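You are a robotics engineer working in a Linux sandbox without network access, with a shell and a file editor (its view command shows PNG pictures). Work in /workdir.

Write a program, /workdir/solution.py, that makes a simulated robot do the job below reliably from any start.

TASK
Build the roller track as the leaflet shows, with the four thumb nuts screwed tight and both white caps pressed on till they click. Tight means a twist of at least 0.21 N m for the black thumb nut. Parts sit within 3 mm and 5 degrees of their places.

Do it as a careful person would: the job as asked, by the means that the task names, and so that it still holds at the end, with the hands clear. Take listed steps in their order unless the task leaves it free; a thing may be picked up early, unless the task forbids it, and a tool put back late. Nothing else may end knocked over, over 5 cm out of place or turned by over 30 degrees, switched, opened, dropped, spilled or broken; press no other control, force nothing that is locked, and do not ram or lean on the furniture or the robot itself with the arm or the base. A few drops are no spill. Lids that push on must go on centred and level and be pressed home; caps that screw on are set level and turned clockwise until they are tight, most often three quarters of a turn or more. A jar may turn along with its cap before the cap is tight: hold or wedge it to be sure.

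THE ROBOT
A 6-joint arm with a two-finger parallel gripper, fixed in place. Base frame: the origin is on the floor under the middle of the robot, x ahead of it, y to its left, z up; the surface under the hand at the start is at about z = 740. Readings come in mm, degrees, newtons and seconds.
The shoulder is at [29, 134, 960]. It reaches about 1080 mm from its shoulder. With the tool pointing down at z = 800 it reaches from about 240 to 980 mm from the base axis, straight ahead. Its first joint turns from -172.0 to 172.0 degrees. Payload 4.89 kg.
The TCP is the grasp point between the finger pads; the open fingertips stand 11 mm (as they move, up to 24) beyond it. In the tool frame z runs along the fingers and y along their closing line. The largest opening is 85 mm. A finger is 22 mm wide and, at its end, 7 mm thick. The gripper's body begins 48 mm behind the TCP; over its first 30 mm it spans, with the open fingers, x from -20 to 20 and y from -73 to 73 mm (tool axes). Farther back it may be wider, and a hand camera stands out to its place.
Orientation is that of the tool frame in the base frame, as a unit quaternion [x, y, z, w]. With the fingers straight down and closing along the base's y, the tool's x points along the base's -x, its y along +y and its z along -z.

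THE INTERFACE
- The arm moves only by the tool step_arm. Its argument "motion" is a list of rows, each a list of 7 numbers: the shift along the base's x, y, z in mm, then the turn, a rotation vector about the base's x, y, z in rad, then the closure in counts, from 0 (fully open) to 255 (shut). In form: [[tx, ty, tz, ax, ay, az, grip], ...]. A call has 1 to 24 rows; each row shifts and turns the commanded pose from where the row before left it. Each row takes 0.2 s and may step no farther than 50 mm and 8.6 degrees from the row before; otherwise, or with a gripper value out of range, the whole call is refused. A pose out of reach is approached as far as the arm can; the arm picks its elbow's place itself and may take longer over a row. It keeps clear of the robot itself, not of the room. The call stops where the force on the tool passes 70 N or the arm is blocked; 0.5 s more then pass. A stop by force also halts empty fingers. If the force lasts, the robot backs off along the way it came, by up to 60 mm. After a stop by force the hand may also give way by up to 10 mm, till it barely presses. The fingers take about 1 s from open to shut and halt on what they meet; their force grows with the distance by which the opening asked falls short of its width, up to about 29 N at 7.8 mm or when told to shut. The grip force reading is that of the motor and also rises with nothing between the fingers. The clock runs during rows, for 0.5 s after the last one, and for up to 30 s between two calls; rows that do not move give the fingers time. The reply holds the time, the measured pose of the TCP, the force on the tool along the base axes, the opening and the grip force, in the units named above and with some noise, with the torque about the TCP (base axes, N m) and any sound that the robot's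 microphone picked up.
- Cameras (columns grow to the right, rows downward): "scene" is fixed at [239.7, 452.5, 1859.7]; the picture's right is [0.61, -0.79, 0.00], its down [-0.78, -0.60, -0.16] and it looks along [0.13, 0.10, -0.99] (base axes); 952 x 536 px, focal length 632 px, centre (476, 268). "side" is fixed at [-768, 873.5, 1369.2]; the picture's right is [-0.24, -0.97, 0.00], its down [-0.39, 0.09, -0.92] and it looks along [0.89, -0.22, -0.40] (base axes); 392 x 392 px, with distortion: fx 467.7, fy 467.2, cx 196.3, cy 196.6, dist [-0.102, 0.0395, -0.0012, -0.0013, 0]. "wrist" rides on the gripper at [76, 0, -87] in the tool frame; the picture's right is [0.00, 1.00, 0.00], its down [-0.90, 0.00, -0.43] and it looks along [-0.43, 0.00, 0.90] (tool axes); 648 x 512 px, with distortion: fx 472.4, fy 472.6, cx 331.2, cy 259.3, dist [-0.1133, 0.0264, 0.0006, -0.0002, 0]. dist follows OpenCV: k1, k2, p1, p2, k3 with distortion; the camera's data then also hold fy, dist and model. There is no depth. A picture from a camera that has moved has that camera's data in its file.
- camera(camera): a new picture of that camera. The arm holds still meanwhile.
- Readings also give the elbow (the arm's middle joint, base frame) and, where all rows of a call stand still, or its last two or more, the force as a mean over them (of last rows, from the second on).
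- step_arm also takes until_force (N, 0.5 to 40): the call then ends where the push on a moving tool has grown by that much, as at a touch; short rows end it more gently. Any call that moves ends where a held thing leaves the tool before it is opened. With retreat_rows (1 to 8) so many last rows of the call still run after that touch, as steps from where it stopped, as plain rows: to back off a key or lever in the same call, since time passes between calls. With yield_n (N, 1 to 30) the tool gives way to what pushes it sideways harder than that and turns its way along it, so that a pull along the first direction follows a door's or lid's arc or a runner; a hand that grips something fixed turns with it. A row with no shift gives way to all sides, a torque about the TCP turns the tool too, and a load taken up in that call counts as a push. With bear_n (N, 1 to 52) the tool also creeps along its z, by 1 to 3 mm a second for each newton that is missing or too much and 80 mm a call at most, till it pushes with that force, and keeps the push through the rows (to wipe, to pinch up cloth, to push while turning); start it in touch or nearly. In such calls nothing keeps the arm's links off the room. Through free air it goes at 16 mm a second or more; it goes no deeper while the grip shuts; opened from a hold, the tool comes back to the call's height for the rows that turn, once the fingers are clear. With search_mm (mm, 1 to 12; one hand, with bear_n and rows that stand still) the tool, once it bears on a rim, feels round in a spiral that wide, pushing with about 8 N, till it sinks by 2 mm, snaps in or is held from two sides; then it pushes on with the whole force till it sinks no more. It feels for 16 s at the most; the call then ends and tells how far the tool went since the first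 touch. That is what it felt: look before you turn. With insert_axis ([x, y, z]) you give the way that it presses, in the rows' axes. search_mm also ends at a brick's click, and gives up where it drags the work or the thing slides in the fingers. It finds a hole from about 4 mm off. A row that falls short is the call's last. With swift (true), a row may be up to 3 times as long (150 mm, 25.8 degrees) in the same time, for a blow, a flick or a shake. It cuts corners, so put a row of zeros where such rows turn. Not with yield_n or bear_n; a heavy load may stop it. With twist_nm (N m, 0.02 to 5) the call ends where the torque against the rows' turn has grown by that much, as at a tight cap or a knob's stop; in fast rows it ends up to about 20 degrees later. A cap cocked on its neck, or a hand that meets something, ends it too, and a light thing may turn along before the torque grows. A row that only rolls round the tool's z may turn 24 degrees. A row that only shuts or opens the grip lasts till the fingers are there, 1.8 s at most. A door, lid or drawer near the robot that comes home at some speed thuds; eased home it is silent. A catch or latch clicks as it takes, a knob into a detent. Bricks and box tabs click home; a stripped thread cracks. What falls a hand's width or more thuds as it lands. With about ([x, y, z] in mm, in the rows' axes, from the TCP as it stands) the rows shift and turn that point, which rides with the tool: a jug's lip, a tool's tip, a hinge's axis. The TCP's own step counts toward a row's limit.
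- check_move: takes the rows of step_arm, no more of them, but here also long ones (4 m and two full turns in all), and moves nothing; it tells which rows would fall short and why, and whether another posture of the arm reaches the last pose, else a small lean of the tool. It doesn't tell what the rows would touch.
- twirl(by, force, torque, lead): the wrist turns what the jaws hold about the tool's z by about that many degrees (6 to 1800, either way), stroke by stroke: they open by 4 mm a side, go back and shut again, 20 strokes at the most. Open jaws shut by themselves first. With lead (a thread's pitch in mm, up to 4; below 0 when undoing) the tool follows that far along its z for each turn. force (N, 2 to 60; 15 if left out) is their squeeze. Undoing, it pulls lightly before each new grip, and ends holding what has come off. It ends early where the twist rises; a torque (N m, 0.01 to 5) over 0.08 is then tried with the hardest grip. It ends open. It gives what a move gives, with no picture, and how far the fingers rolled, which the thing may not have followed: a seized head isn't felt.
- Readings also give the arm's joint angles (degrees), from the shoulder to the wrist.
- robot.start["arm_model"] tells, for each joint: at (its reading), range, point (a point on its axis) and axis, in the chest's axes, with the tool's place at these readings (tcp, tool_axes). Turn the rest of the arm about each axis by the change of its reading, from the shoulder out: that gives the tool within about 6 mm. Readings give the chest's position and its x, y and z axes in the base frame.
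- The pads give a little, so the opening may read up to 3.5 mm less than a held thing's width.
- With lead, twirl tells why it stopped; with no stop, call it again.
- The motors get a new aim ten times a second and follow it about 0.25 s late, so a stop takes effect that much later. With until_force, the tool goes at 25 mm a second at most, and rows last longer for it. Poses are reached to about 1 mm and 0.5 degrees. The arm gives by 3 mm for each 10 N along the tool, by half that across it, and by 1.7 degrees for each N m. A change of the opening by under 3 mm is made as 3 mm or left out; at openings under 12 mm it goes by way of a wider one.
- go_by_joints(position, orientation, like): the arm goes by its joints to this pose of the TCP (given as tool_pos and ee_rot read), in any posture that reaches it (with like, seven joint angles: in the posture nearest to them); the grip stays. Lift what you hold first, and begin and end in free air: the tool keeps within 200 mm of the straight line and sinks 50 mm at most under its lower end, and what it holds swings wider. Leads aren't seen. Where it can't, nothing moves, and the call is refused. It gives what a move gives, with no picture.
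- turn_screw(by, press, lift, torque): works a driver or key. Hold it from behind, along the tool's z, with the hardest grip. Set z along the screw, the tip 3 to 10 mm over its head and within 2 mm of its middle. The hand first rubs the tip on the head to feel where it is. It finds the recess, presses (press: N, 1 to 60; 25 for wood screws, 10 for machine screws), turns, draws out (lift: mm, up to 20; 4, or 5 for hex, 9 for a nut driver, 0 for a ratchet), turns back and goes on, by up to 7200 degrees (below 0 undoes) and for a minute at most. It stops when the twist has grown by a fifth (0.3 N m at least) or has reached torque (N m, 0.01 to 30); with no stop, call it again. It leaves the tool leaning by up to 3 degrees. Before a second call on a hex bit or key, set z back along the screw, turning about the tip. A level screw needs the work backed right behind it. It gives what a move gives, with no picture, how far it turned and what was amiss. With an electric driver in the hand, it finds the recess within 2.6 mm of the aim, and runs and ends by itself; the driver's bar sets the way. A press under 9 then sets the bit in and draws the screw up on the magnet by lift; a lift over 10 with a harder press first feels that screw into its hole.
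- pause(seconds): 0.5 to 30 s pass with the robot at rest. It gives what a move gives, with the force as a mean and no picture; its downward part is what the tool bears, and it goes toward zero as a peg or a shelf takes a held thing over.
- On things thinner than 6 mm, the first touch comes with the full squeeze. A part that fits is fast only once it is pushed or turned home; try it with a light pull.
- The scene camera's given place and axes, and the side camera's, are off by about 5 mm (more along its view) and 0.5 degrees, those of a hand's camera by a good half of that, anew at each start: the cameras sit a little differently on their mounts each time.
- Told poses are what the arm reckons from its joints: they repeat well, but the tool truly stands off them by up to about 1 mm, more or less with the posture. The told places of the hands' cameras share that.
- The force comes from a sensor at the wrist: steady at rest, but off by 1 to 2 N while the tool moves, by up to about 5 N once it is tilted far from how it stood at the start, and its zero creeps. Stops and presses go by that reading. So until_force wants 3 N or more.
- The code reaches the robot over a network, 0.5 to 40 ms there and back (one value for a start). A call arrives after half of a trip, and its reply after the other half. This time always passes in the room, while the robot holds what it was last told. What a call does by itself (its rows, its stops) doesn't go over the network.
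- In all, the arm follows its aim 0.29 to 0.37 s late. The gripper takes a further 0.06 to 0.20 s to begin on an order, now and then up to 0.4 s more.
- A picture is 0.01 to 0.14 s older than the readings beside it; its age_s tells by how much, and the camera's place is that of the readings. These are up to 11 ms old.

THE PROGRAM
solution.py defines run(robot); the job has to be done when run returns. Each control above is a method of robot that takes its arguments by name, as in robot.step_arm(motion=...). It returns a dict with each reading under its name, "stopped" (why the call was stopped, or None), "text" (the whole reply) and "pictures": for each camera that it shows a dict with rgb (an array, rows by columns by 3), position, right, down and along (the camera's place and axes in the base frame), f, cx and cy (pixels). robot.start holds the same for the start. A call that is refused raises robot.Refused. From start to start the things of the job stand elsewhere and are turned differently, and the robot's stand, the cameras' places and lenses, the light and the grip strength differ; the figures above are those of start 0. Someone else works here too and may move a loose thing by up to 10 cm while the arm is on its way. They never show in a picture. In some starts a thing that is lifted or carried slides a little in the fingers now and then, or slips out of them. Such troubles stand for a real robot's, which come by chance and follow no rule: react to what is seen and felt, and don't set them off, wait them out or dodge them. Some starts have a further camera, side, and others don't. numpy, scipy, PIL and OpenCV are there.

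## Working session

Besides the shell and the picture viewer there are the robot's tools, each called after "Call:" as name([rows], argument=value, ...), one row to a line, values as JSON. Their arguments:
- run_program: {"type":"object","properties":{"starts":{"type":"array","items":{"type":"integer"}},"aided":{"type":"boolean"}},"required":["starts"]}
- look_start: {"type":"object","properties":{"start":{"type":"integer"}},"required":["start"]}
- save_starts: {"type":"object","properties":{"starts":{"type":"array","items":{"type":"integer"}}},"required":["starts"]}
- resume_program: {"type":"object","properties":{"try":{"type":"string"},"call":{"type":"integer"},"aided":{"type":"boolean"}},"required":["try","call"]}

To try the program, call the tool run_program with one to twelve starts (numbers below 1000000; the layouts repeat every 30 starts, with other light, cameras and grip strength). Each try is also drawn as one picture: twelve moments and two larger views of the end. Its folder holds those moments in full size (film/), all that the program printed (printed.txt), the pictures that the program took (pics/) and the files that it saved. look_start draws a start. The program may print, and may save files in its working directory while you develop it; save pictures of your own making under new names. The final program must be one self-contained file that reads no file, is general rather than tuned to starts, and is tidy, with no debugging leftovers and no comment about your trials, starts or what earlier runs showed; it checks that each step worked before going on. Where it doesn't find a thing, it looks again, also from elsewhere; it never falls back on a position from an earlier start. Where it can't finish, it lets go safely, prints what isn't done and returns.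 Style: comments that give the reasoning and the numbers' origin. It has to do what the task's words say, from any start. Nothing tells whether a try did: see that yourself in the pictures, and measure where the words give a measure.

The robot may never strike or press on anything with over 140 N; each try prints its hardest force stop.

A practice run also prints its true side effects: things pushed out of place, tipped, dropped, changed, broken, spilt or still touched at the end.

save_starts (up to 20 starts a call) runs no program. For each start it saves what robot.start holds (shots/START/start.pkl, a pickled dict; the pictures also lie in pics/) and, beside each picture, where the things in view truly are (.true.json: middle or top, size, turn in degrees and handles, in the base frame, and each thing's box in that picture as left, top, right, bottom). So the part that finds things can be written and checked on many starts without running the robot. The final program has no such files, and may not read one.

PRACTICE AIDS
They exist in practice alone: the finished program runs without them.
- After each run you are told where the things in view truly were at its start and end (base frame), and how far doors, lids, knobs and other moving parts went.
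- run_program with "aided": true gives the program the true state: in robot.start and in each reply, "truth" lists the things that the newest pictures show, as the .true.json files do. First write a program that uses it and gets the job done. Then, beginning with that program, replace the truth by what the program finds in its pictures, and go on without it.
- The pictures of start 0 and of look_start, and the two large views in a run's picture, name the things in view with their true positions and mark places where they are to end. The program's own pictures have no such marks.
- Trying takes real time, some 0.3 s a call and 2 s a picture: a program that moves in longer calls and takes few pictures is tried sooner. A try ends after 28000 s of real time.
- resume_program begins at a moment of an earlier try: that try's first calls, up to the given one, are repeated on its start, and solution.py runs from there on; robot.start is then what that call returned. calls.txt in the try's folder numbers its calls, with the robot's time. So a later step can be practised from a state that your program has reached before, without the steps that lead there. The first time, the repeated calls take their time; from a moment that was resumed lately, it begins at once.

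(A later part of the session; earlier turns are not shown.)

```bash
cd /workdir && ls -la . src dev && wc -l src/*.py dev/*.py && cat solution.py && cat src/p1*.py src/p2*.py
```

```text
.:
total 40
drwxr-xr-x  8 agent agent 4096 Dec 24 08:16 .
drwxr-xr-x 22 root  root  4096 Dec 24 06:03 ..
-rwxr-xr-x  1 agent agent  122 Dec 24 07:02 L
drwxr-xr-x  3 agent agent 4096 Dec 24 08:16 dev
drwxr-xr-x  2 agent agent 4096 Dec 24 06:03 pics
drwxr-xr-x 31 agent agent 4096 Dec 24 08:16 runs
drwxr-xr-x 42 agent agent 4096 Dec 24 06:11 shots
-rw-r--r--  1 agent agent  179 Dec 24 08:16 solution.py
drwxr-xr-x  2 agent agent 4096 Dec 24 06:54 src
drwxr-xr-x  3 agent agent 4096 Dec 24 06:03 start0

dev:
total 68
drwxr-xr-x 3 agent agent 4096 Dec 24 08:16 .
drwxr-xr-x 8 agent agent 4096 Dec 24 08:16 ..
drwxr-xr-x 2 agent agent 4096 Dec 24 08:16 __pycache__
-rw-r--r-- 1 agent agent 1642 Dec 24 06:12 base.py
-rw-r--r-- 1 agent agent 4317 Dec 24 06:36 cal.pk
-rw-r--r-- 1 agent agent  709 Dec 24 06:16 crop.py
-rw-r--r-- 1 agent agent 2384 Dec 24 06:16 geo.py
-rw-r--r-- 1 agent agent 6059 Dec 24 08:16 harness.py
-rw-r--r-- 1 agent agent  705 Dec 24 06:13 mont.py
-rw-r--r-- 1 agent agent 6602 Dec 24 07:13 plates.pk
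-rw-r--r-- 1 agent agent 1385 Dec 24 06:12 rect.py
-rw-r--r-- 1 agent agent 1558 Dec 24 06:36 util.py
-rw-r--r-- 1 agent agent 6777 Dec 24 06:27 vis.py

src:
total 88
drwxr-xr-x 2 agent agent  4096 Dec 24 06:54 .
drwxr-xr-x 8 agent agent  4096 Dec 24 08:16 ..
-rw-r--r-- 1 agent agent  2661 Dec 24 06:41 p1_geometry.py
-rw-r--r-- 1 agent agent  6279 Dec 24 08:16 p2_kit.py
-rw-r--r-- 1 agent agent  9805 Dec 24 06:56 p3_vision.py
-rw-r--r-- 1 agent agent  6093 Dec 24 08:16 p4_arm.py
-rw-r--r-- 1 agent agent 17561 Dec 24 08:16 p5_bench.py
-rw-r--r-- 1 agent agent 12689 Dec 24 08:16 p6_handling.py
-rw-r--r-- 1 agent agent  9849 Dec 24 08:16 p7_job.py
   97 src/p1_geometry.py
  126 src/p2_kit.py
  194 src/p3_vision.py
  131 src/p4_arm.py
  317 src/p5_bench.py
  248 src/p6_handling.py
  210 src/p7_job.py
   32 dev/base.py
   11 dev/crop.py
   42 dev/geo.py
   92 dev/harness.py
   11 dev/mont.py
   24 dev/rect.py
   23 dev/util.py
  147 dev/vis.py
 1705 total
import sys; sys.path.insert(0,'/workdir/dev')
from harness import *
def run(robot):
    job=begin(robot)
    job.survey(job.find_plate()); checkpoint(job,'survey')
    drive(job)
import functools
import itertools

import cv2
import numpy as np
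from scipy.spatial.transform import Rotation

# ---------------------------------------------------------------------------------------------
# Geometry (mm and degrees throughout)
# ---------------------------------------------------------------------------------------------

X, Y, Z = np.eye(3)


def unit(v):
    return v / np.maximum(np.linalg.norm(v, axis=-1, keepdims=True), 1e-12)


def rotation(vector):
    """The matrix of a rotation vector in degrees."""
    return cv2.Rodrigues(np.radians(np.asarray(vector, float)))[0]


def rotation_vector(R):
    return np.degrees(Rotation.from_matrix(R).as_rotvec())


def level(v):
    """The level direction of a vector."""
    return unit(v * [1, 1, 0])


def angle(a, b):
    return np.degrees(np.arctan2(np.linalg.norm(np.cross(a, b)), a @ b))


def swing(a, b):
    """The least rotation that takes direction a to direction b."""
    axis = np.cross(a, b)
    if np.linalg.norm(axis) < 1e-9:
        axis = np.cross(a, X if abs(a[0]) < 0.9 else Y)
    return rotation(unit(axis) * angle(a, b))


def axes(x, z):
    """The frame with this z, and its x as near to the given x as can be."""
    y = unit(np.cross(z, x))
    return np.column_stack([np.cross(y, z), y, z])


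def ramp(value, low, high):
    return np.clip((value - low) / (high - low), 0, 1)


class Pose:
    """A place p and axes R. Calling it takes points from its own frame to the outer one."""

    def __init__(self, p=(0, 0, 0), R=np.eye(3)):
        self.p, self.R = np.array(p, float), np.array(R, float)

    def __call__(self, points):
        return np.asarray(points, float) @ self.R.T + self.p

    def __matmul__(self, other):
        return Pose(self(other.p), self.R @ other.R)

    def inv(self):
        return Pose(-self.R.T @ self.p, self.R.T)

    def shifted(self, by):
        return Pose(self.p + by, self.R)

    def turned(self, R, about):
        return Pose(about + R @ (self.p - about), R @ self.R)

    def nudged(self, x):
        """Moved along (x[:3]) and turned about (x[3:]) its own axes."""
        return self @ Pose(x[:3], rotation(x[3:]))


def box(xs, ys, zs):
    return np.array(list(itertools.product(xs, ys, zs)), float)


def ring(radius, z, x=0, y=0):
    a = np.linspace(0, 2 * np.pi, 32, endpoint=False)
    return np.column_stack([x + radius * np.cos(a), y + radius * np.sin(a), np.full(32, z)])


def rectangle(xs, ys, z):
    return box(xs, ys, [z])[[0, 1, 3, 2]]


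def lathe(*profile):
    """The corners of a round body about z, from (radius, z) pairs."""
    return np.vstack([ring(radius, z) for radius, z in profile])


# ---------------------------------------------------------------------------------------------
# The kit and the hand, as measured in close pictures
# ---------------------------------------------------------------------------------------------

# The plate's frame: origin in the middle of its top, x towards the two pins, y towards the leaflet.
PLATE = (155.5, 97.5)
MAT_X, MAT_Y = (-430, 430), (-225, 115)
MAT_Z, TABLE_Z = -14, -26
PLATE_OVER_FLOOR = 766                  # the table's 740 and the 26 above
STUD_X, STUD_Y, STUD_TOP = 140, 85, 49
PIN_Y, PIN_TOP = 28, 55
NOTCHES = (-112.5, -67.5, -22.5, 22.5, 67.5, 112.5)


def turns(axis, *degrees):
    return [rotation(axis * d) for d in degrees]


def both(first, then):
    return [b @ a for a in first for b in then]


class Kind:
    """One sort of part. Its frame is at its middle, with z up as it is mounted and x lengthwise.

    band     the range of z in which the pads are to hold it; they always close along its y
    holds    the places along it at which it may be held, towards the camera's side of the hand
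    lies     the rotations in which it may be found lying
    alike    the rotations that leave it the same
    axis     the axis that it is round about, if any
    hulls    the convex pieces that make its outline
    creases  closed lines on its faces, each with the face's normal; holes the same for dark patches
    """

    def __init__(self, name, colour, count, size, band, lies, alike, holds=(0,), axis=None,
                 hulls=None, creases=(), holes=()):
        self.name, self.colour, self.count, self.half = name, colour, count, np.array(size) / 2
        self.band, self.holds, self.lies, self.alike, self.axis = band, holds, lies, alike, axis
        self.corners = box(*zip(-self.half, self.half))
        self.hulls, self.creases, self.holes = hulls or [self.corners], creases, holes
        self.points = np.vstack(self.hulls)
        self.width = size[1]


def block(name, colour, count, size, hole_x, notches=(), **more):
    x, y, z = np.array(size) / 2
    holes = [(ring(4.7, side * z, end * hole_x), side * Z) for side in (1, -1) for end in (1, -1)]
    creases = [(rectangle((-x, x), (-y, y), side * z), side * Z) for side in (1, -1)]
    creases += [(rectangle((-x, x), (-z, z), side * y)[:, [0, 2, 1]], side * Y) for side in (1, -1)]
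    # A notch is 12 wide at the top and runs in by 11 from the rail's +y side.
    creases += [(rectangle((at - 6, at + 6), (y - 11, y), z), Z) for at in notches]
    return Kind(name, colour, count, size, creases=creases, holes=holes, **more)


def end_ring(end):
    """The upper side of the black ring, 3 wide, at one end of a roller's tube."""
    arc = ring(12.5, 71 * end)[np.arange(-5, 6), ::-1]
    return np.vstack([arc, arc[::-1] + 3 * end * X]), Z


END_FOR_END = turns(Z, 0, 180)
ANY_SPIN = turns(Z, *range(0, 360, 15))
ANY_WAY_UP = turns(X, 0, 180) + both(turns(X, 45, 90), ANY_SPIN[::3])
RAIL = block("rail", "blue", 2, (304, 18, 24), STUD_X, NOTCHES, band=(-6, 12), holds=(0, 45, -45),
             lies=both(turns(X, 0, 90, -90, 180), END_FOR_END), alike=turns(Z, 0))
BAR = block("guide bar", "yellow", 2, (304, 18, 16), STUD_X, band=(0, 8), holds=(0, 45, -45),
            lies=turns(X, 0, 90), alike=END_FOR_END)
STOP = block("end stop", "red", 1, (90, 16, 46), PIN_Y, band=(10, 23), lies=turns(X, 0, 90), alike=END_FOR_END)
NUT = Kind("thumb nut", "black", 4, (29.5, 29.5, 16), band=(-3, 8), lies=ANY_WAY_UP, alike=ANY_SPIN, axis=Z,
           hulls=[lathe((14.75, -3), (14.75, 8)), lathe((8, -8), (8, -3))],
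           holes=[(ring(4.25, 8), Z), (ring(4.25, -8), -Z)])
CAP = Kind("cap", "white", 2, (16, 16, 17), band=(-8.5, 5.5), lies=ANY_WAY_UP, alike=ANY_SPIN, axis=Z,
           hulls=[lathe((8, -8.5), (8, 5.5), (5, 8.5))], holes=[(ring(4.2, -8.5), -Z)])
ROLLER = Kind("roller", "steel", 6, (172, 25, 25), band=(-5, 5), holds=(0,), lies=turns(X, 0), axis=X,
              alike=both(END_FOR_END, turns(X, 0, *range(-30, 31, 4))), holes=[end_ring(1), end_ring(-1)],
              hulls=[lathe((12.5, -71), (12.5, 71))[:, ::-1], lathe((4, -86), (4, 86))[:, ::-1]])
KINDS = (RAIL, BAR, STOP, ROLLER, NUT, CAP)

STEEPEST = 67                           # leaning farther, the gripper's body meets the table

# The wrist camera in the tool's frame, as the robot tells it.
CAMERA = Pose((76.4, 0.05, -86.7), [[0, -0.90266, -0.43036], [1, 0, 0], [0, -0.43036, 0.90266]])


def tip_length(opening):
    """How far the fingertips stand beyond the TCP: they swing on links 57 mm long."""
    return 24.5 - 57.15 + np.sqrt(57.15 ** 2 - (opening / 2 - 6.1) ** 2)


def finger_hulls(opening):
    """Pad, back, knuckle and links of both fingers, each as the corners of a sheared box."""
    h, t = opening / 2, tip_length(opening)

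    def piece(width, z0, ys0, z1, ys1):
        return np.vstack([box((-width, width), ys0, [z0]), box((-width, width), ys1, [z1])])

    pieces = [piece(11, t, (h, h + 7), t - 38, (h, h + 7)),
              piece(8, t - 5, (h + 7, h + 12), t - 38, (h + 7, h + 16)),
              piece(20, t - 36, (h + 1, h + 19), t - 52, (h + 1, h + 19)),
              piece(20, t - 46, (h + 3, h + 33), -85, (8, 52 + h / 2))]
    return [corners * [1, side, 1] for side in (1, -1) for corners in pieces]


def fill(corners, spacing):
    """Points on the skin of a sheared box, at most `spacing` apart."""
    grid = corners.reshape(2, 2, 2, 3)
    for axis in range(3):
        first, last = np.split(grid, 2, axis)
        n = int(np.linalg.norm(last - first, axis=-1).max() / spacing) + 2
        grid = np.concatenate([first + t * (last - first) for t in np.linspace(0, 1, n)], axis)
    skin = np.ones(grid.shape[:3], bool)
    skin[1:-1, 1:-1, 1:-1] = False
    return grid[skin]


@functools.lru_cache(None)
def finger_points(opening):
    # Pads and backs come near the studs, 8 thick, so their points lie closer than that.
    return np.vstack([fill(hull, 6 if i % 4 < 2 else 14) for i, hull in enumerate(finger_hulls(opening))])


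# Balls (x, y, z, radius) round the gripper's body, the camera and the wrist, in the tool's frame.
HAND_BALLS = np.array([[0, 0, -115, 42], [0, 0, -150, 42], [0, 0, -190, 48], [0, 0, -242, 62],
                       [85, 0, -105, 32], [50, 0, -130, 25]], float)
```

```bash
cd /workdir && cat src/p3*.py
```

```text
# ---------------------------------------------------------------------------------------------
# Pictures
# ---------------------------------------------------------------------------------------------

class View:
    """A picture with its camera. For the wrist camera, opening tells what the fingers hide and
    mount how the camera really sits against its told place."""

    def __init__(self, picture, opening=None, mount=Pose()):
        self.rgb = picture["rgb"].astype(np.float32)
        u, _, vt = np.linalg.svd(np.column_stack([picture[k] for k in ("right", "down", "along")]))
        self.told = Pose(picture["position"], u @ vt)
        self.tool = self.told @ CAMERA.inv()
        self.f = np.array([picture["f"], picture.get("fy", picture["f"])])
        self.c = np.array([picture["cx"], picture["cy"]])
        self.dist = np.array(picture.get("dist", np.zeros(5)), float)
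        self.opening = opening
        self.maps = {}
        self.set_mount(mount)

    def set_mount(self, mount, margin=4):
        self.pose = self.told @ mount
        self.free = np.zeros(self.rgb.shape[:2], np.uint8)
        self.free[3:-3, 3:-3] = 1
        if self.opening is not None:
            self.hide([self.tool(hull) for hull in finger_hulls(self.opening)], margin)

    def hide(self, hulls, margin):
        for hull in hulls:
            outline = cv2.convexHull(self.project(hull).astype(np.int32))
            cv2.fillConvexPoly(self.free, outline, 0)
            cv2.polylines(self.free, [outline], True, 0, 2 * margin)

    def flat(self, points, pose=None):
        pose = pose or self.pose
        d = (points - pose.p) @ pose.R
        return d[..., :2] / np.maximum(d[..., 2:], 1.0)

    def project(self, points, pose=None):
        flat = self.flat(points, pose)
        x, y = flat[..., 0], flat[..., 1]
        k1, k2, p1, p2, k3 = self.dist
        r2 = np.minimum(x * x + y * y, 1.2)     # beyond the corners the lens model folds back
        g = 1 + r2 * (k1 + r2 * (k2 + r2 * k3))
        bent = [x * g + p2 * r2 + 2 * x * (p1 * y + p2 * x), y * g + p1 * r2 + 2 * y * (p1 * y + p2 * x)]
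        return np.clip(np.stack(bent, -1) * self.f + self.c, -2e4, 2e4)

    def likeness(self, colour):
        """0 to 1 for each pixel. Ratios of the channels don't mind shadows; the mat, whose green
        is known, takes out the camera's cast and exposure."""
        if colour not in self.maps:
            log = np.log(cv2.GaussianBlur(self.rgb, (0, 0), 1.0) + 4)
            light = log[..., 1]
            a, b = light - log[..., 0], log[..., 2] - light
            mat = (a > 0.3) & (b < 0) & (b > -0.45)
            if mat.mean() > 0.02:
                a, b = a - np.median(a[mat]) + 0.55, b - np.median(b[mat]) - 0.15
            light = light - (np.median(light[mat]) if mat.mean() > 0.02 else np.log(75))
            grey = ramp(np.hypot(a - 0.09, b - 0.07), 0.32, 0.18)
            self.maps = {"green": ramp(a - b, 0.3, 0.6) * ramp(a, 0.1, 0.3), "blue": ramp(b, 0.3, 0.55),
                         "yellow": ramp(-b, 0.55, 0.95), "red": ramp(-a, 0.35, 0.85),
                         "black": grey * ramp(light, 0.3, 0), "white": grey * ramp(light, -0.1, 0.35),
                         "steel": grey * ramp(light, -0.5, -0.1), "dark": -light}
        return self.maps[colour].astype(np.float32)


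def sample(image, pixels):
    pixels = pixels.astype(np.float32)
    return cv2.remap(image, pixels[..., 0], pixels[..., 1], cv2.INTER_LINEAR)


def along_line(view, pose, corners, spacing=3):
    """Points about every `spacing` px round a closed line, with their pixels and outward normals."""
    ahead = np.roll(corners, -1, 0) - corners
    px = view.project(pose(corners))
    ends = np.concatenate([[0], np.cumsum(np.linalg.norm(np.roll(px, -1, 0) - px, axis=1) + 1e-9)])
    n = int(np.clip(ends[-1] / spacing, 12, 500))
    s = (np.arange(n) + 0.5) * ends[-1] / n
    i = np.searchsorted(ends, s) - 1
    points = corners[i] + ahead[i] * ((s - ends[i]) / (ends[i + 1] - ends[i]))[:, None]
    pixels = view.project(pose(points))
    tangents = unit(view.project(pose(points + 0.1 * unit(ahead[i]))) - pixels)
    sense = np.sign(cv2.contourArea(view.flat(pose(corners)).astype(np.float32), oriented=True))
    return points, pixels, tangents[:, ::-1] * [sense, -sense]


def find_edges(view, image, pixels, normals, reach, least):
    """The strongest step within reach across each normal, to a fraction of a pixel. In a colour
    picture any step counts, in a likeness only a fall. Also tells which points could be seen and
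    which had a step of at least `least`."""
    steps = np.arange(-reach - 1.5, reach + 1.6, 0.5)
    lines = pixels[:, None] + steps[None, :, None] * normals[:, None]
    sideways = (normals[:, ::-1] * [1, -1])[:, None]
    profile = sum(sample(image, lines + k * sideways) for k in (-1.2, 0, 1.2)) / 3
    slope = profile[:, :-4] - profile[:, 4:]
    slope = np.linalg.norm(slope, axis=-1) if slope.ndim == 3 else slope
    at = steps[2:-2]
    k = np.argmax(slope[:, 1:-1] * (1 - 0.3 * (at[1:-1] / reach) ** 2), 1) + 1
    a, b, c = (slope[np.arange(len(k)), k + d] for d in (-1, 0, 1))
    offset = at[k] + 0.5 * np.clip(0.5 * (c - a) / np.maximum(2 * b - a - c, 1e-6), -1, 1)
    found = pixels + offset[:, None] * normals
    seen = (sample(view.free, np.stack([pixels, found], 1)) > 0).all(1)
    return found, seen, seen & (b > least) & (b >= 0.97 * np.maximum(a, c))


def solve(residuals, spread, scale, so_far=0):
    """The step that best clears the residuals, with Cauchy weights against false edges. spread is
    how far each unknown is expected to go in all, so_far how far it has gone."""
    n = len(spread)
    hold = np.diag(1 / np.asarray(spread, float) ** 2)
    x = np.zeros(n)
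    r = residuals(x)
    J = np.column_stack([(residuals(1e-3 * e) - r) / 1e-3 for e in np.eye(n)])
    for _ in range(6):
        e = r + J @ x
        w = 1 / (1 + (e / scale) ** 2)
        x = x - np.linalg.solve(J.T @ (J * w[:, None]) + hold, J.T @ (w * e) + hold @ (x + so_far))
    return x


def visible_lines(view, kind, pose):
    """(sort, points, pixels, normals) for each line of a part that this view should show."""
    outlines = [hull[cv2.convexHull(view.flat(pose(hull)).astype(np.float32), returnPoints=False)[:, 0]]
                for hull in kind.hulls]
    for corners in outlines:
        points, pixels, normals = along_line(view, pose, corners)
        outer = np.ones(len(points), bool)
        for other in outlines:
            if other is not corners:
                shape = view.project(pose(other)).astype(np.float32)
                outer &= [cv2.pointPolygonTest(shape, tuple(p), False) < 0 for p in pixels]
        if outer.any():
            yield "outline", points[outer], pixels[outer], normals[outer]
    eye = pose.inv()(view.pose.p)
    for sort, lines in (("crease", kind.creases), ("hole", kind.holes)):
        for corners, normal in lines:
            if unit(eye - corners.mean(0)) @ normal > 0.3:
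                yield sort, *along_line(view, pose, corners, 1.5 if sort == "hole" else 3)


def match_lines(view, kind, pose, reach):
    """Where the part's lines really are. From afar only the part's colour and the dark of its
    holes tell its edges from others; close up the plain picture is sharper."""
    for sort, points, pixels, normals in visible_lines(view, kind, pose):
        if sort == "hole":
            edges = find_edges(view, view.likeness("dark"), pixels, normals, min(reach, 6), 0.08)
        elif reach <= 3:
            edges = find_edges(view, view.rgb, pixels, normals, reach, 7)
        elif sort == "outline":
            edges = find_edges(view, view.likeness(kind.colour), pixels, normals, reach, 0.12)
        else:
            continue
        yield sort, points, pixels, normals, *edges


def fit(kind, pose, views, spread, reaches=(24, 12, 6, 4, 3, 2, 2)):
    """Draws a part's pose onto its edges in the views. spread: see solve; along and about the part's axes."""
    moved = np.zeros(6)
    for reach in reaches:
        matches = []
        for view in views:
            lines = [(points[good], found[good], normals[good])
                     for _, points, _, normals, found, _, good in match_lines(view, kind, pose, reach)]
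            if lines:
                matches.append((view, *map(np.vstack, zip(*lines))))
        if not matches:
            break

        def residuals(x):
            there = pose.nudged(x)
            return np.concatenate([((view.project(there(points)) - found) * normals).sum(1)
                                   for view, points, found, normals in matches])

        step = solve(residuals, spread, max(0.5, reach / 4), moved)
        pose, moved = pose.nudged(step), moved + step
    return pose


def judge(kind, pose, views):
    """How well the views bear a pose out, as (evidence, agreement). The evidence ranks poses: each
    point of a line adds to it if an edge is there and takes from it if not, so a pose gains nothing
    by hiding holes and notches. The agreement, from 0 to 1, tells a part from a look-alike."""
    hits = {"colour": [], "outline": [], "crease": [], "hole": []}
    for view in views:
        for sort, _, pixels, normals, found, seen, good in match_lines(view, kind, pose, 3):
            hits[sort].extend((good * np.exp(-((found - pixels) ** 2).sum(1) / 3))[seen])
            if sort == "outline":
                hits["colour"].extend(sample(view.likeness(kind.colour), (pixels - 3 * normals)[None])[0][seen])
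    if len(hits["outline"]) < 20:
        return -np.inf, 0.0
    evidence = sum(np.sum(hits[sort]) - 0.4 * len(hits[sort]) for sort in ("outline", "crease", "hole"))
    return evidence, np.sqrt(np.mean(hits["colour"]) * np.mean(hits["outline"] + hits["hole"]))
```

```bash
cd /workdir && cat src/p4*.py src/p5*.py
```

```text
# ---------------------------------------------------------------------------------------------
# The arm
# ---------------------------------------------------------------------------------------------

class Trouble(Exception):
    """A step did not go as it should."""


class Arm:
    """Moves, and what the arm can reach.

    The arm misses its commanded pose by up to 2 mm: steadily within one place, but with 0.3 mm of
    scatter from move to move. So `aim`, the pose that the commands lead to, is carried along from
    row to row, and mended by the mean of the misses since the last long move."""

    # From arm_model: the wrist's middle lies 242 behind the TCP and 134 beside the plane of the
    # arm, a link of 100 joins it to the forearm, and upper arm and forearm span 817 when straight.
    HAND, SIDE, LINK = 242, 134, 100
    STRETCH = (260, 810)
    ROLL = 160                          # the last joint turns 175 either way

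    def __init__(self, robot):
        self.robot = robot
        self.hub = np.add(robot.start["chest position"], robot.start["arm_model"]["point"][0])
        self.closure, self.sounds = 0, []
        self.read(robot.start)
        self.aim, self.readings = self.at, 1

    def read(self, reply):
        self.at = Pose(reply["tool_pos"], Rotation.from_quat(reply["ee_rot"]).as_matrix())
        self.opening = reply["opening"]
        self.force, self.torque = np.array(reply["ft_force"]), np.array(reply["ft_torque"])
        self.stopped, self.text = reply["stopped"], reply["text"]
        if reply.get("heard"):
            self.sounds.append(reply["heard"])

    def wrist(self, p, z):
        """The wrist link's direction, the forearm's end and the arm's stretch for a TCP at p along z."""
        w = p - self.HAND * z - self.hub
        heading = np.arctan2(w[1], w[0]) - np.arcsin(min(1, self.SIDE / np.hypot(w[0], w[1])))
        side = np.array([-np.sin(heading), np.cos(heading), 0])
        link = unit(np.cross(side, z))
        end = w + self.LINK * link - self.SIDE * side
        return link, self.hub + end, np.linalg.norm(end)

    def roll(self, pose):
        link = self.wrist(pose.p, pose.R[:, 2])[0]
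        return np.degrees(np.arctan2(-link @ pose.R[:, 1], link @ pose.R[:, 0]))

    def with_roll(self, p, z, roll):
        return Pose(p, rotation(z * roll) @ axes(self.wrist(p, z)[0], z))

    def reaches(self, pose):
        stretch = self.wrist(pose.p, pose.R[:, 2])[2]
        return self.STRETCH[0] < stretch < self.STRETCH[1] and abs(self.roll(pose)) < self.ROLL

    def balls(self, pose, opening):
        """Middles and radii of points and balls that cover the hand and the wrist's joints."""
        link, end, _ = self.wrist(pose.p, pose.R[:, 2])
        fingers = finger_points(round(opening))
        joint = pose.p - self.HAND * pose.R[:, 2] + self.LINK * link
        return (np.vstack([pose(fingers), pose(HAND_BALLS[:, :3]), joint, end]),
                np.concatenate([np.zeros(len(fingers)), HAND_BALLS[:, 3], [62, 62]]))

    def send(self, rows, **options):
        for i in range(0, len(rows), 24):
            motion = [[*map(float, row), self.closure] for row in rows[i:i + 24]]
            self.read(self.robot.step_arm(motion=motion, **options))
            if self.stopped or "out of reach" in self.text:
                self.aim = self.at
                if not self.stopped:
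                    raise Trouble("a pose was out of reach")
                return
            for row in rows[i:i + 24]:
                self.aim = Pose(self.aim.p + row[:3], rotation(np.degrees(row[3:])) @ self.aim.R)

    def rows(self, poses, step, turn=8.5):
        rows, last = [], self.aim
        for pose in poses:
            shift, twist = pose.p - last.p, rotation_vector(pose.R @ last.R.T)
            n = int(max(np.linalg.norm(shift) / step, np.linalg.norm(twist) / turn)) + 1
            rows += [np.concatenate([shift, np.radians(twist)]) / n] * n
            last = pose
        return rows

    def mend(self):
        self.readings += 1
        self.aim = self.aim.shifted((self.at.p - self.aim.p) / self.readings)

    def move(self, *poses, step=45):
        """Through free air. The last row stands still, as the arm follows its aim 0.35 s late."""
        rows = self.rows(poses, step)
        self.send(rows + [np.zeros(6)])
        if self.stopped and np.linalg.norm(self.at.p - poses[-1].p) > 5:
            raise Trouble(f"the arm was stopped: {self.stopped}")
        if np.linalg.norm(np.abs(rows).sum(0) * [1, 1, 1, 600, 600, 600]) > 70:
            self.aim, self.readings = self.at, 0
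        self.mend()

    def feel(self, pose, force, step=3):
        """Straight towards a pose till the push has grown by `force`. Tells whether it has."""
        start = self.aim
        self.send(self.rows([pose], step), until_force=force)
        if self.stopped:                # the commanded pose stays on the line, as far along as the tool got
            way = unit(pose.p - start.p)
            self.aim = pose.shifted(way * (way @ (self.at.p - pose.p)))
        return bool(self.stopped)

    def bear(self, force, search=None):
        """Presses straight down, feeling round in a spiral of that width if it is given."""
        options = {"search_mm": search} if search else {}
        self.send([np.zeros(6)] * 3, bear_n=force, insert_axis=[0, 0, -1], **options)
        self.aim = self.at

    def rest(self):
        """Stands still, which gives the force as a mean."""
        self.send([np.zeros(6)] * 2)

    def grip(self, opening):
        """The opening falls evenly from 85 at count 0; asking for 0 gives the firmest hold."""
        closure = int(round(255 * (1 - opening / 85)))
        if closure != self.closure:
            self.closure = closure
            self.rest()

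    def picture(self, mount):
        view = View(self.robot.camera(camera="wrist")["pictures"]["wrist"], self.opening, mount)
        self.at = view.tool             # the picture's axes have one more digit than ee_rot
        self.aim = Pose(self.aim.p, self.at.R)
        return view

# ---------------------------------------------------------------------------------------------
# The bench: where things are, and the ways between them
# ---------------------------------------------------------------------------------------------

def find_mat(view):
    """The plate's rough pose from a scene picture, and a score from 0 to 1: the green mat, with
    the plate as a gap in it, is sought as a pattern on the level of the table."""
    step, span = 5, np.arange(-1300, 1300, 5.0)
    grid = np.dstack([*np.meshgrid(span, span), np.full((len(span),) * 2, PLATE_OVER_FLOOR + MAT_Z)])
    green = sample(view.likeness("green"), view.project(grid))
    around = np.dstack(np.meshgrid(*[np.arange(-520, 521, step)] * 2))

    def match(yaw):
        x, y = np.moveaxis(around @ rotation(Z * yaw)[:2, :2], -1, 0)
        outside = np.maximum(np.abs(x) - MAT_X[1], np.abs(y - np.mean(MAT_Y)) - np.ptp(MAT_Y) / 2)
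        pattern = np.select([(np.abs(x) < PLATE[0]) & (np.abs(y) < PLATE[1]), outside < 0, outside < 30], [-1, 1, -1])
        _, best, _, at = cv2.minMaxLoc(cv2.matchTemplate(green, pattern.astype(np.float32), cv2.TM_CCORR))
        return best / (pattern > 0).sum(), yaw, span[at[0]] + 520, span[at[1]] + 520

    rough = max(map(match, range(0, 360, 6)))[1]
    score, yaw, x, y = max(map(match, range(rough - 4, rough + 5)))
    return Pose((x, y, PLATE_OVER_FLOOR), rotation(Z * yaw)), score


def calibrate(plate, views, z_spread):
    """Fits the plate's pose and the wrist camera's mount together to the edges of plate and mat.
    Views with different turns of the hand tell the two apart. Also gives the median miss in px."""
    outlines = ((rectangle((-PLATE[0], PLATE[0]), (-PLATE[1], PLATE[1]), 0), -1),
                (rectangle(MAT_X, MAT_Y, MAT_Z), 1))
    mount, moved = Pose(), np.zeros(10)
    for reach in (35, 20, 10, 5, 3, 2, 2):
        matches = []
        for view in views:
            view.set_mount(mount, 15 if reach > 5 else 5)
            for corners, green_inside in outlines:
                points, pixels, normals = along_line(view, plate, corners, 5)
                if reach > 3:
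                    image, least = green_inside * view.likeness("green"), 0.12
                else:
                    image, least = view.rgb, 6
                found, _, good = find_edges(view, image, pixels, normals, reach, least)
                if green_inside < 0:    # where the plate's side shows, its top edge is not the outline
                    outward = np.where(np.abs(points[:, :1]) > PLATE[0] - 0.01, X, Y) * np.sign(points)
                    good &= ((plate.inv()(view.pose.p) - points) * outward).sum(1) < -5
                matches.append((view, points[good], found[good], normals[good]))

        def changed(x):
            return plate.nudged(np.r_[x[:3], 0, 0, x[3]]), mount.nudged(x[4:])

        def residuals(x):
            there, camera = changed(x)
            return np.concatenate([((view.project(there(points), view.told @ camera) - found) * normals).sum(1)
                                   for view, points, found, normals in matches])

        # The mount is off by about 3 mm and 0.3 degrees; the table is level.
        step = solve(residuals, [50, 50, z_spread, 5, 3, 3, 3, 0.3, 0.3, 0.3], max(0.4, reach / 5), moved)
        misses = np.abs(residuals(step))
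        (plate, mount), moved = changed(step), moved + step
    for view in views:
        view.set_mount(mount)
    return plate, mount, np.median(misses) if len(misses) > 500 else np.inf


def best_fit(kind, guesses, views, spread=(20, 20, 20, 30, 30, 30)):
    """Fits each guess; gives the agreement and the pose of the one with the most evidence."""
    if kind.axis is not None:           # a spin about its own axis doesn't show
        spread = np.where(np.r_[0, 0, 0, kind.axis], 0.01, spread)
    poses = [fit(kind, guess, views, spread) for guess in guesses]
    (_, agreement), pose = max(((judge(kind, pose, views), pose) for pose in poses), key=lambda result: result[0])
    return agreement, pose


def squared(kind, pose):
    """The same pose with the part's y level if it is round, and its z not downward if it may be either."""
    x, _, z = pose.R.T
    if kind.axis is X:
        return Pose(pose.p, axes(x, unit(Z - x * x[2])))
    if kind.axis is Z and abs(z[2]) < 0.999:
        return Pose(pose.p, axes(Z, z))
    if kind in (BAR, STOP) and z[2] < -0.7:
        return pose.nudged(np.r_[0, 0, 0, 180 * X])
    return pose


def box_distance(points, pose, half):
    outside = np.abs((points - pose.p) @ pose.R) - half
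    return np.linalg.norm(np.maximum(outside, 0), axis=1) + np.minimum(outside.max(1), 0)


class Part:
    def __init__(self, kind, pose):
        self.kind, self.pose, self.mounted = kind, pose, False


class Bench:
    """What is known of the table, and the arm's ways and looks over it."""

    SAFE = 72                           # over the plate: 8 above the highest thing, a cap on its pin
    LEAFLET = unit(np.array([0, 1, -0.5]))      # it leans back by about 30 degrees, from y = 130 on

    def __init__(self, robot):
        self.robot, self.arm = robot, Arm(robot)
        self.plate, self.mount = None, Pose()
        self.parts, self.doubtful, self.fixtures = [], [], []
        self.held, self.grasp = None, None      # the part in the hand and its pose in the tool's frame

    # Ways

    def leaflet_gap(self, points, radii):
        local = self.plate.inv()(points)
        gap = ([0, 130, TABLE_Z] - local) @ self.LEAFLET
        return (np.maximum(gap, np.abs(local[:, 0]) - 320) - radii).min()

    def clearance(self, pose, opening, without=None):
        """The least distance from the hand to anything known."""
        points, radii = self.arm.balls(pose, opening)
        boxes = self.fixtures + [(part.pose, part.kind.half) for part in self.parts
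                                 if part is not without and part is not self.held]
        near = [(at, half) for at, half in boxes if box_distance(pose.p[None], at, half)[0] < 330]
        return min([self.leaflet_gap(points, radii)] + [(box_distance(points, *b) - radii).min() for b in near])

    def aloft(self, pose):
        """The nearest pose, turned alike, that is above everything, off the leaflet and in reach."""
        for _ in range(40):
            points, radii = self.arm.balls(pose, self.arm.opening)
            if self.held:
                points = np.vstack([points, (pose @ self.grasp)(self.held.kind.corners)])
                radii = np.append(radii, np.zeros(8))
            over_table = self.plate.inv()(points)[:, 1] + radii > MAT_Y[0] - 60
            low = self.plate.p[2] + self.SAFE - (points[:, 2] - radii)[over_table].min(initial=np.inf)
            near = 10 - self.leaflet_gap(points, radii)
            far = self.arm.wrist(pose.p, pose.R[:, 2])[2] - self.arm.STRETCH[1]
            if max(low, near, far) < 0.5:
                break
            pose = pose.shifted(max(low, 0) * Z - max(near, 0) * self.plate.R[:, 1]
                                + max(far, 0) * level(self.arm.hub - pose.p))
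        return pose

    def travel(self, goal):
        """Up, across and down. The last joint's angle changes evenly, so it never winds up."""
        arm = self.arm
        ends = [(pose.p, pose.R[:, 2], arm.roll(pose)) for pose in (arm.aim, goal)]
        (p0, z0, roll0), (p1, z1, roll1) = ends
        n = int(max(np.linalg.norm(p1 - p0) / 38, np.hypot(roll1 - roll0, angle(z0, z1)) / 7)) + 1
        way = [self.aloft(arm.with_roll(p0 + t * (p1 - p0), unit(z0 + t * (z1 - z0)), roll0 + t * (roll1 - roll0)))
               for t in np.linspace(0, 1, n + 1)]
        arm.move(*way, goal, step=49)

    # Looks

    def look(self, target, distance, heading=0, slant=25):
        """A wrist picture of a point. heading is the way the camera faces, from straight out; slant
        its angle from the vertical (25 with the tool upright). The hand leans out as reach demands."""
        out = level(target - self.arm.hub)
        facing = rotation(Z * heading) @ out
        upright = rotation(np.cross(facing, Z) * (slant - 25)) @ axes(-facing, -Z)
        sight = CAMERA(unit(np.array([0, 0.08, 1])) * distance)     # a little off centre, away from the fingers
        for lean in range(0, 61, 4):
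            R = rotation(np.cross(out, Z) * lean) @ upright
            pose = Pose(target - R @ sight, R)
            if self.arm.reaches(pose):
                break
        self.arm.grip(85)
        self.travel(self.aloft(pose))
        return self.arm.picture(self.mount)

    def overview(self, heading=0):
        """Pictures that cover the mat and the table round it, each spot at least twice."""
        xs = (-480, -330, -170, 0, 170, 330)
        if self.plate.inv()(self.arm.at.p)[0] > 0:
            xs = xs[::-1]
        return [self.look(self.plate([x, -85, MAT_Z]), 430, heading, 15) for x in xs]

    def fingertip(self, point, heading):
        """The pose of the shut hand, upright if reach allows, whose lowest edge is at a point."""
        out = level(point - self.arm.hub)
        for lean in range(0, 45, 2):
            R = rotation(np.cross(out, Z) * lean) @ axes(-rotation(Z * heading) @ out, -Z)
            pose = Pose(point - tip_length(0) * R[:, 2], R)
            if self.arm.reaches(pose.shifted(30 * Z)):
                break
        return pose

    def find_plate(self):
        self.plate, score = find_mat(View(self.robot.start["pictures"]["scene"]))
        views = self.overview()
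        for x, y, heading, slant in ((90, -10, -80, 20), (60, 20, -30, 35), (0, -30, 0, 5),
                                     (-60, 20, 30, 35), (-90, -10, 80, 20)):
            views.append(self.look(self.plate([x, y, 0]), 260, heading, slant))
        self.plate, self.mount, miss = calibrate(self.plate, views, 5)
        if miss > 0.6:
            raise Trouble("the base plate was not found")
        # Pictures mix up the plate's height with the camera's; a light touch on it settles that.
        touch = self.fingertip(self.plate([0, -50, 0]), 0)
        self.arm.grip(0)
        self.travel(touch.shifted(25 * Z))
        if not self.arm.feel(touch.shifted(-8 * Z), 4):
            raise Trouble("the base plate is not where it was seen")
        self.arm.rest()
        self.plate.p[2] += self.arm.at.p[2] - touch.p[2]
        self.arm.move(touch.shifted(60 * Z))
        self.plate, self.mount, _ = calibrate(self.plate, views, 0.01)
        solids = [((-900, 900), (MAT_Y[0] - 40, 600), (TABLE_Z - 80, TABLE_Z)), (MAT_X, MAT_Y, (-60, MAT_Z)),
                  ((-PLATE[0], PLATE[0]), (-PLATE[1], PLATE[1]), (-60, 0))]
        posts = [(x * STUD_X, y * STUD_Y, STUD_TOP) for x in (1, -1) for y in (1, -1)]
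        posts += [(STUD_X, y * PIN_Y, PIN_TOP) for y in (1, -1)]
        solids += [((x - 4, x + 4), (y - 4, y + 4), (0, top)) for x, y, top in posts]
        # The cradle's two wooden sides, 8 thick.
        solids += [((x - 4, x + 4), (-210, 100), (MAT_Z, 5)) for x in (225, 385)]
        self.fixtures = [(self.plate @ Pose(np.mean(s, 1)), np.ptp(s, axis=1) / 2) for s in solids]
        return views

    def colour_map(self, kind, views, grid):
        """How much of a kind's colour the views show at each point of a grid, and where none sees it."""
        known = [part.pose(part.kind.points) for part in self.parts if part.mounted and part.kind is kind]
        if kind is NUT:                 # the plate is as black as a nut
            known.append(self.plate(box((-PLATE[0], PLATE[0]), (-PLATE[1], PLATE[1]), (MAT_Z, 0))))
        liked, seen = np.zeros((2, *grid.shape[:2]), np.float32)
        for view in views:
            likeness = view.likeness(kind.colour) * view.free
            for points in known:
                cv2.fillConvexPoly(likeness, cv2.convexHull(view.project(points).astype(np.int32)), 0)
            pixels = view.project(grid)
            liked += sample(likeness, pixels)
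            seen += sample(view.free, pixels)
        return liked / np.maximum(seen, 1), seen == 0

    def sightings(self, kind, views, near=None):
        """(score, rough pose), best first, where the views show a kind's colour within its footprint
        and not round it. The search covers the table, or 250 mm round the point `near`."""
        step = 2
        low, high = np.array([-760, -420]), np.array([560, 380])
        if near is not None:
            low, high = (self.plate.inv()(near)[:2] + side * 250 for side in (-1, 1))
        x, y = np.meshgrid(*(np.arange(a, b, step) for a, b in zip(low, high)))
        # Of a roller it is the upper side that looks like steel.
        middle = self.plate(np.dstack([x, y, np.full(x.shape, MAT_Z + kind.half[2])]))
        liked, unseen = self.colour_map(kind, views, middle + 9 * Z * (kind is ROLLER))
        length, width = (71, 11) if kind is ROLLER else kind.half[:2]
        span = np.arange(-int(length / step) - 6, int(length / step) + 7) * step
        around = np.dstack(np.meshgrid(span, span))
        scores, yaws = np.zeros((2, *x.shape))
        for yaw in [0] if kind.axis is Z else range(0, 180, 2 if length > 100 else 4):
            local = np.abs(around @ rotation(Z * yaw)[:2, :2])
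            outside = np.linalg.norm(local, axis=-1) - width if kind.axis is Z else (local - [length, width]).max(-1)
            inner, rim = outside < 0, (outside > 5) & (outside < 10)
            score = (cv2.filter2D(liked, -1, inner / inner.sum())
                     - cv2.filter2D(liked + unseen, -1, rim / rim.sum()))
            yaws[score > scores] = yaw
            scores = np.maximum(scores, score)
        scores[(y < MAT_Y[0] - 36) | (x < -660) | ((y > 125) & (np.abs(x) < 320))] = 0     # floor and leaflet
        found = []
        while len(found) < kind.count + 2 and scores.max() > (0.3 if kind.axis is Z else 0.48):
            at = np.unravel_index(scores.argmax(), scores.shape)
            pose = Pose(middle[at], self.plate.R @ rotation(Z * yaws[at]))
            found.append((scores[at], pose))
            scores[box_distance(middle.reshape(-1, 3), pose, kind.half).reshape(x.shape) < 7] = 0
        return found

    def survey(self, views=None):
        """Finds the loose parts anew. Weak sightings are kept apart, to be looked at if need be."""
        views = views or self.overview()
        self.parts, self.doubtful = [part for part in self.parts if part.mounted], []
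        for kind in KINDS:
            missing = kind.count - sum(part.kind is kind for part in self.parts)
            for rank, (score, pose) in enumerate(self.sightings(kind, views) if missing else []):
                part = Part(kind, best_fit(kind, [pose], views, (8, 8, 3, 3, 3, 3))[1])
                (self.parts if rank < missing and score > 0.55 else self.doubtful).append(part)

    def close_views(self, part):
        """Views from two sides. A long part is seen across, so that both its ends are in the picture."""
        if part.kind.half[0] < 50:
            return [self.look(part.pose.p, 215, heading) for heading in (-45, 0, 45)]
        out, along = level(part.pose.p - self.arm.hub), level(part.pose.R[:, 0])
        across = (np.degrees(np.arctan2(np.cross(out, along)[2], out @ along)) % 180) - 90
        reach = part.kind.half[0]
        return [self.look(part.pose.p + shift * reach * along, 120 + reach, across, slant)
                for shift, slant in ((-0.35, 28), (0.35, 5))]

    def inspect(self, part):
        """Measures a part from close by. Tells whether it is still about where it was thought to be."""
        kind = part.kind
        for _ in range(2):
            views = self.close_views(part)
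            found = [pose for _, pose in self.sightings(kind, views, part.pose.p)]
            if not found:
                return False
            rough = min(found, key=lambda pose: np.linalg.norm(pose.p - part.pose.p))
            centred = np.linalg.norm((rough.p - part.pose.p)[:2]) < 25
            part.pose = rough
            if centred:
                break
        score, pose = best_fit(kind, [rough @ Pose(R=lie) for lie in kind.lies], views)
        if kind is RAIL:                # four ways round share one outline, so let the notches alone decide
            flips = [pose @ Pose(R=flip) for flip in both(turns(X, 0, 180), END_FOR_END)]
            pose = max(flips, key=lambda flipped: judge(kind, flipped, views))
        part.pose = squared(kind, pose)
        return score > 0.55

    def find(self, kind, near):
        """The loose part of this kind that is nearest to a point, freshly measured."""
        for attempt in range(3):
            if attempt:
                self.survey(self.overview(heading=(0, 25, -25)[attempt]))
            sure = sorted((part for part in self.parts if part.kind is kind and not part.mounted),
                          key=lambda part: np.linalg.norm(part.pose.p - near))
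            for part in sure + [part for part in self.doubtful if part.kind is kind]:
                self.parts = [other for other in self.parts if other is not part]
                self.doubtful = [other for other in self.doubtful if other is not part]
                if self.inspect(part):
                    # It may have led to one that is listed already.
                    self.parts = [other for other in self.parts if other.kind is not kind or other.mounted
                                  or np.linalg.norm(other.pose.p - part.pose.p) > 12] + [part]
                    return part
        raise Trouble(f"no loose {kind.name} is to be seen")
```

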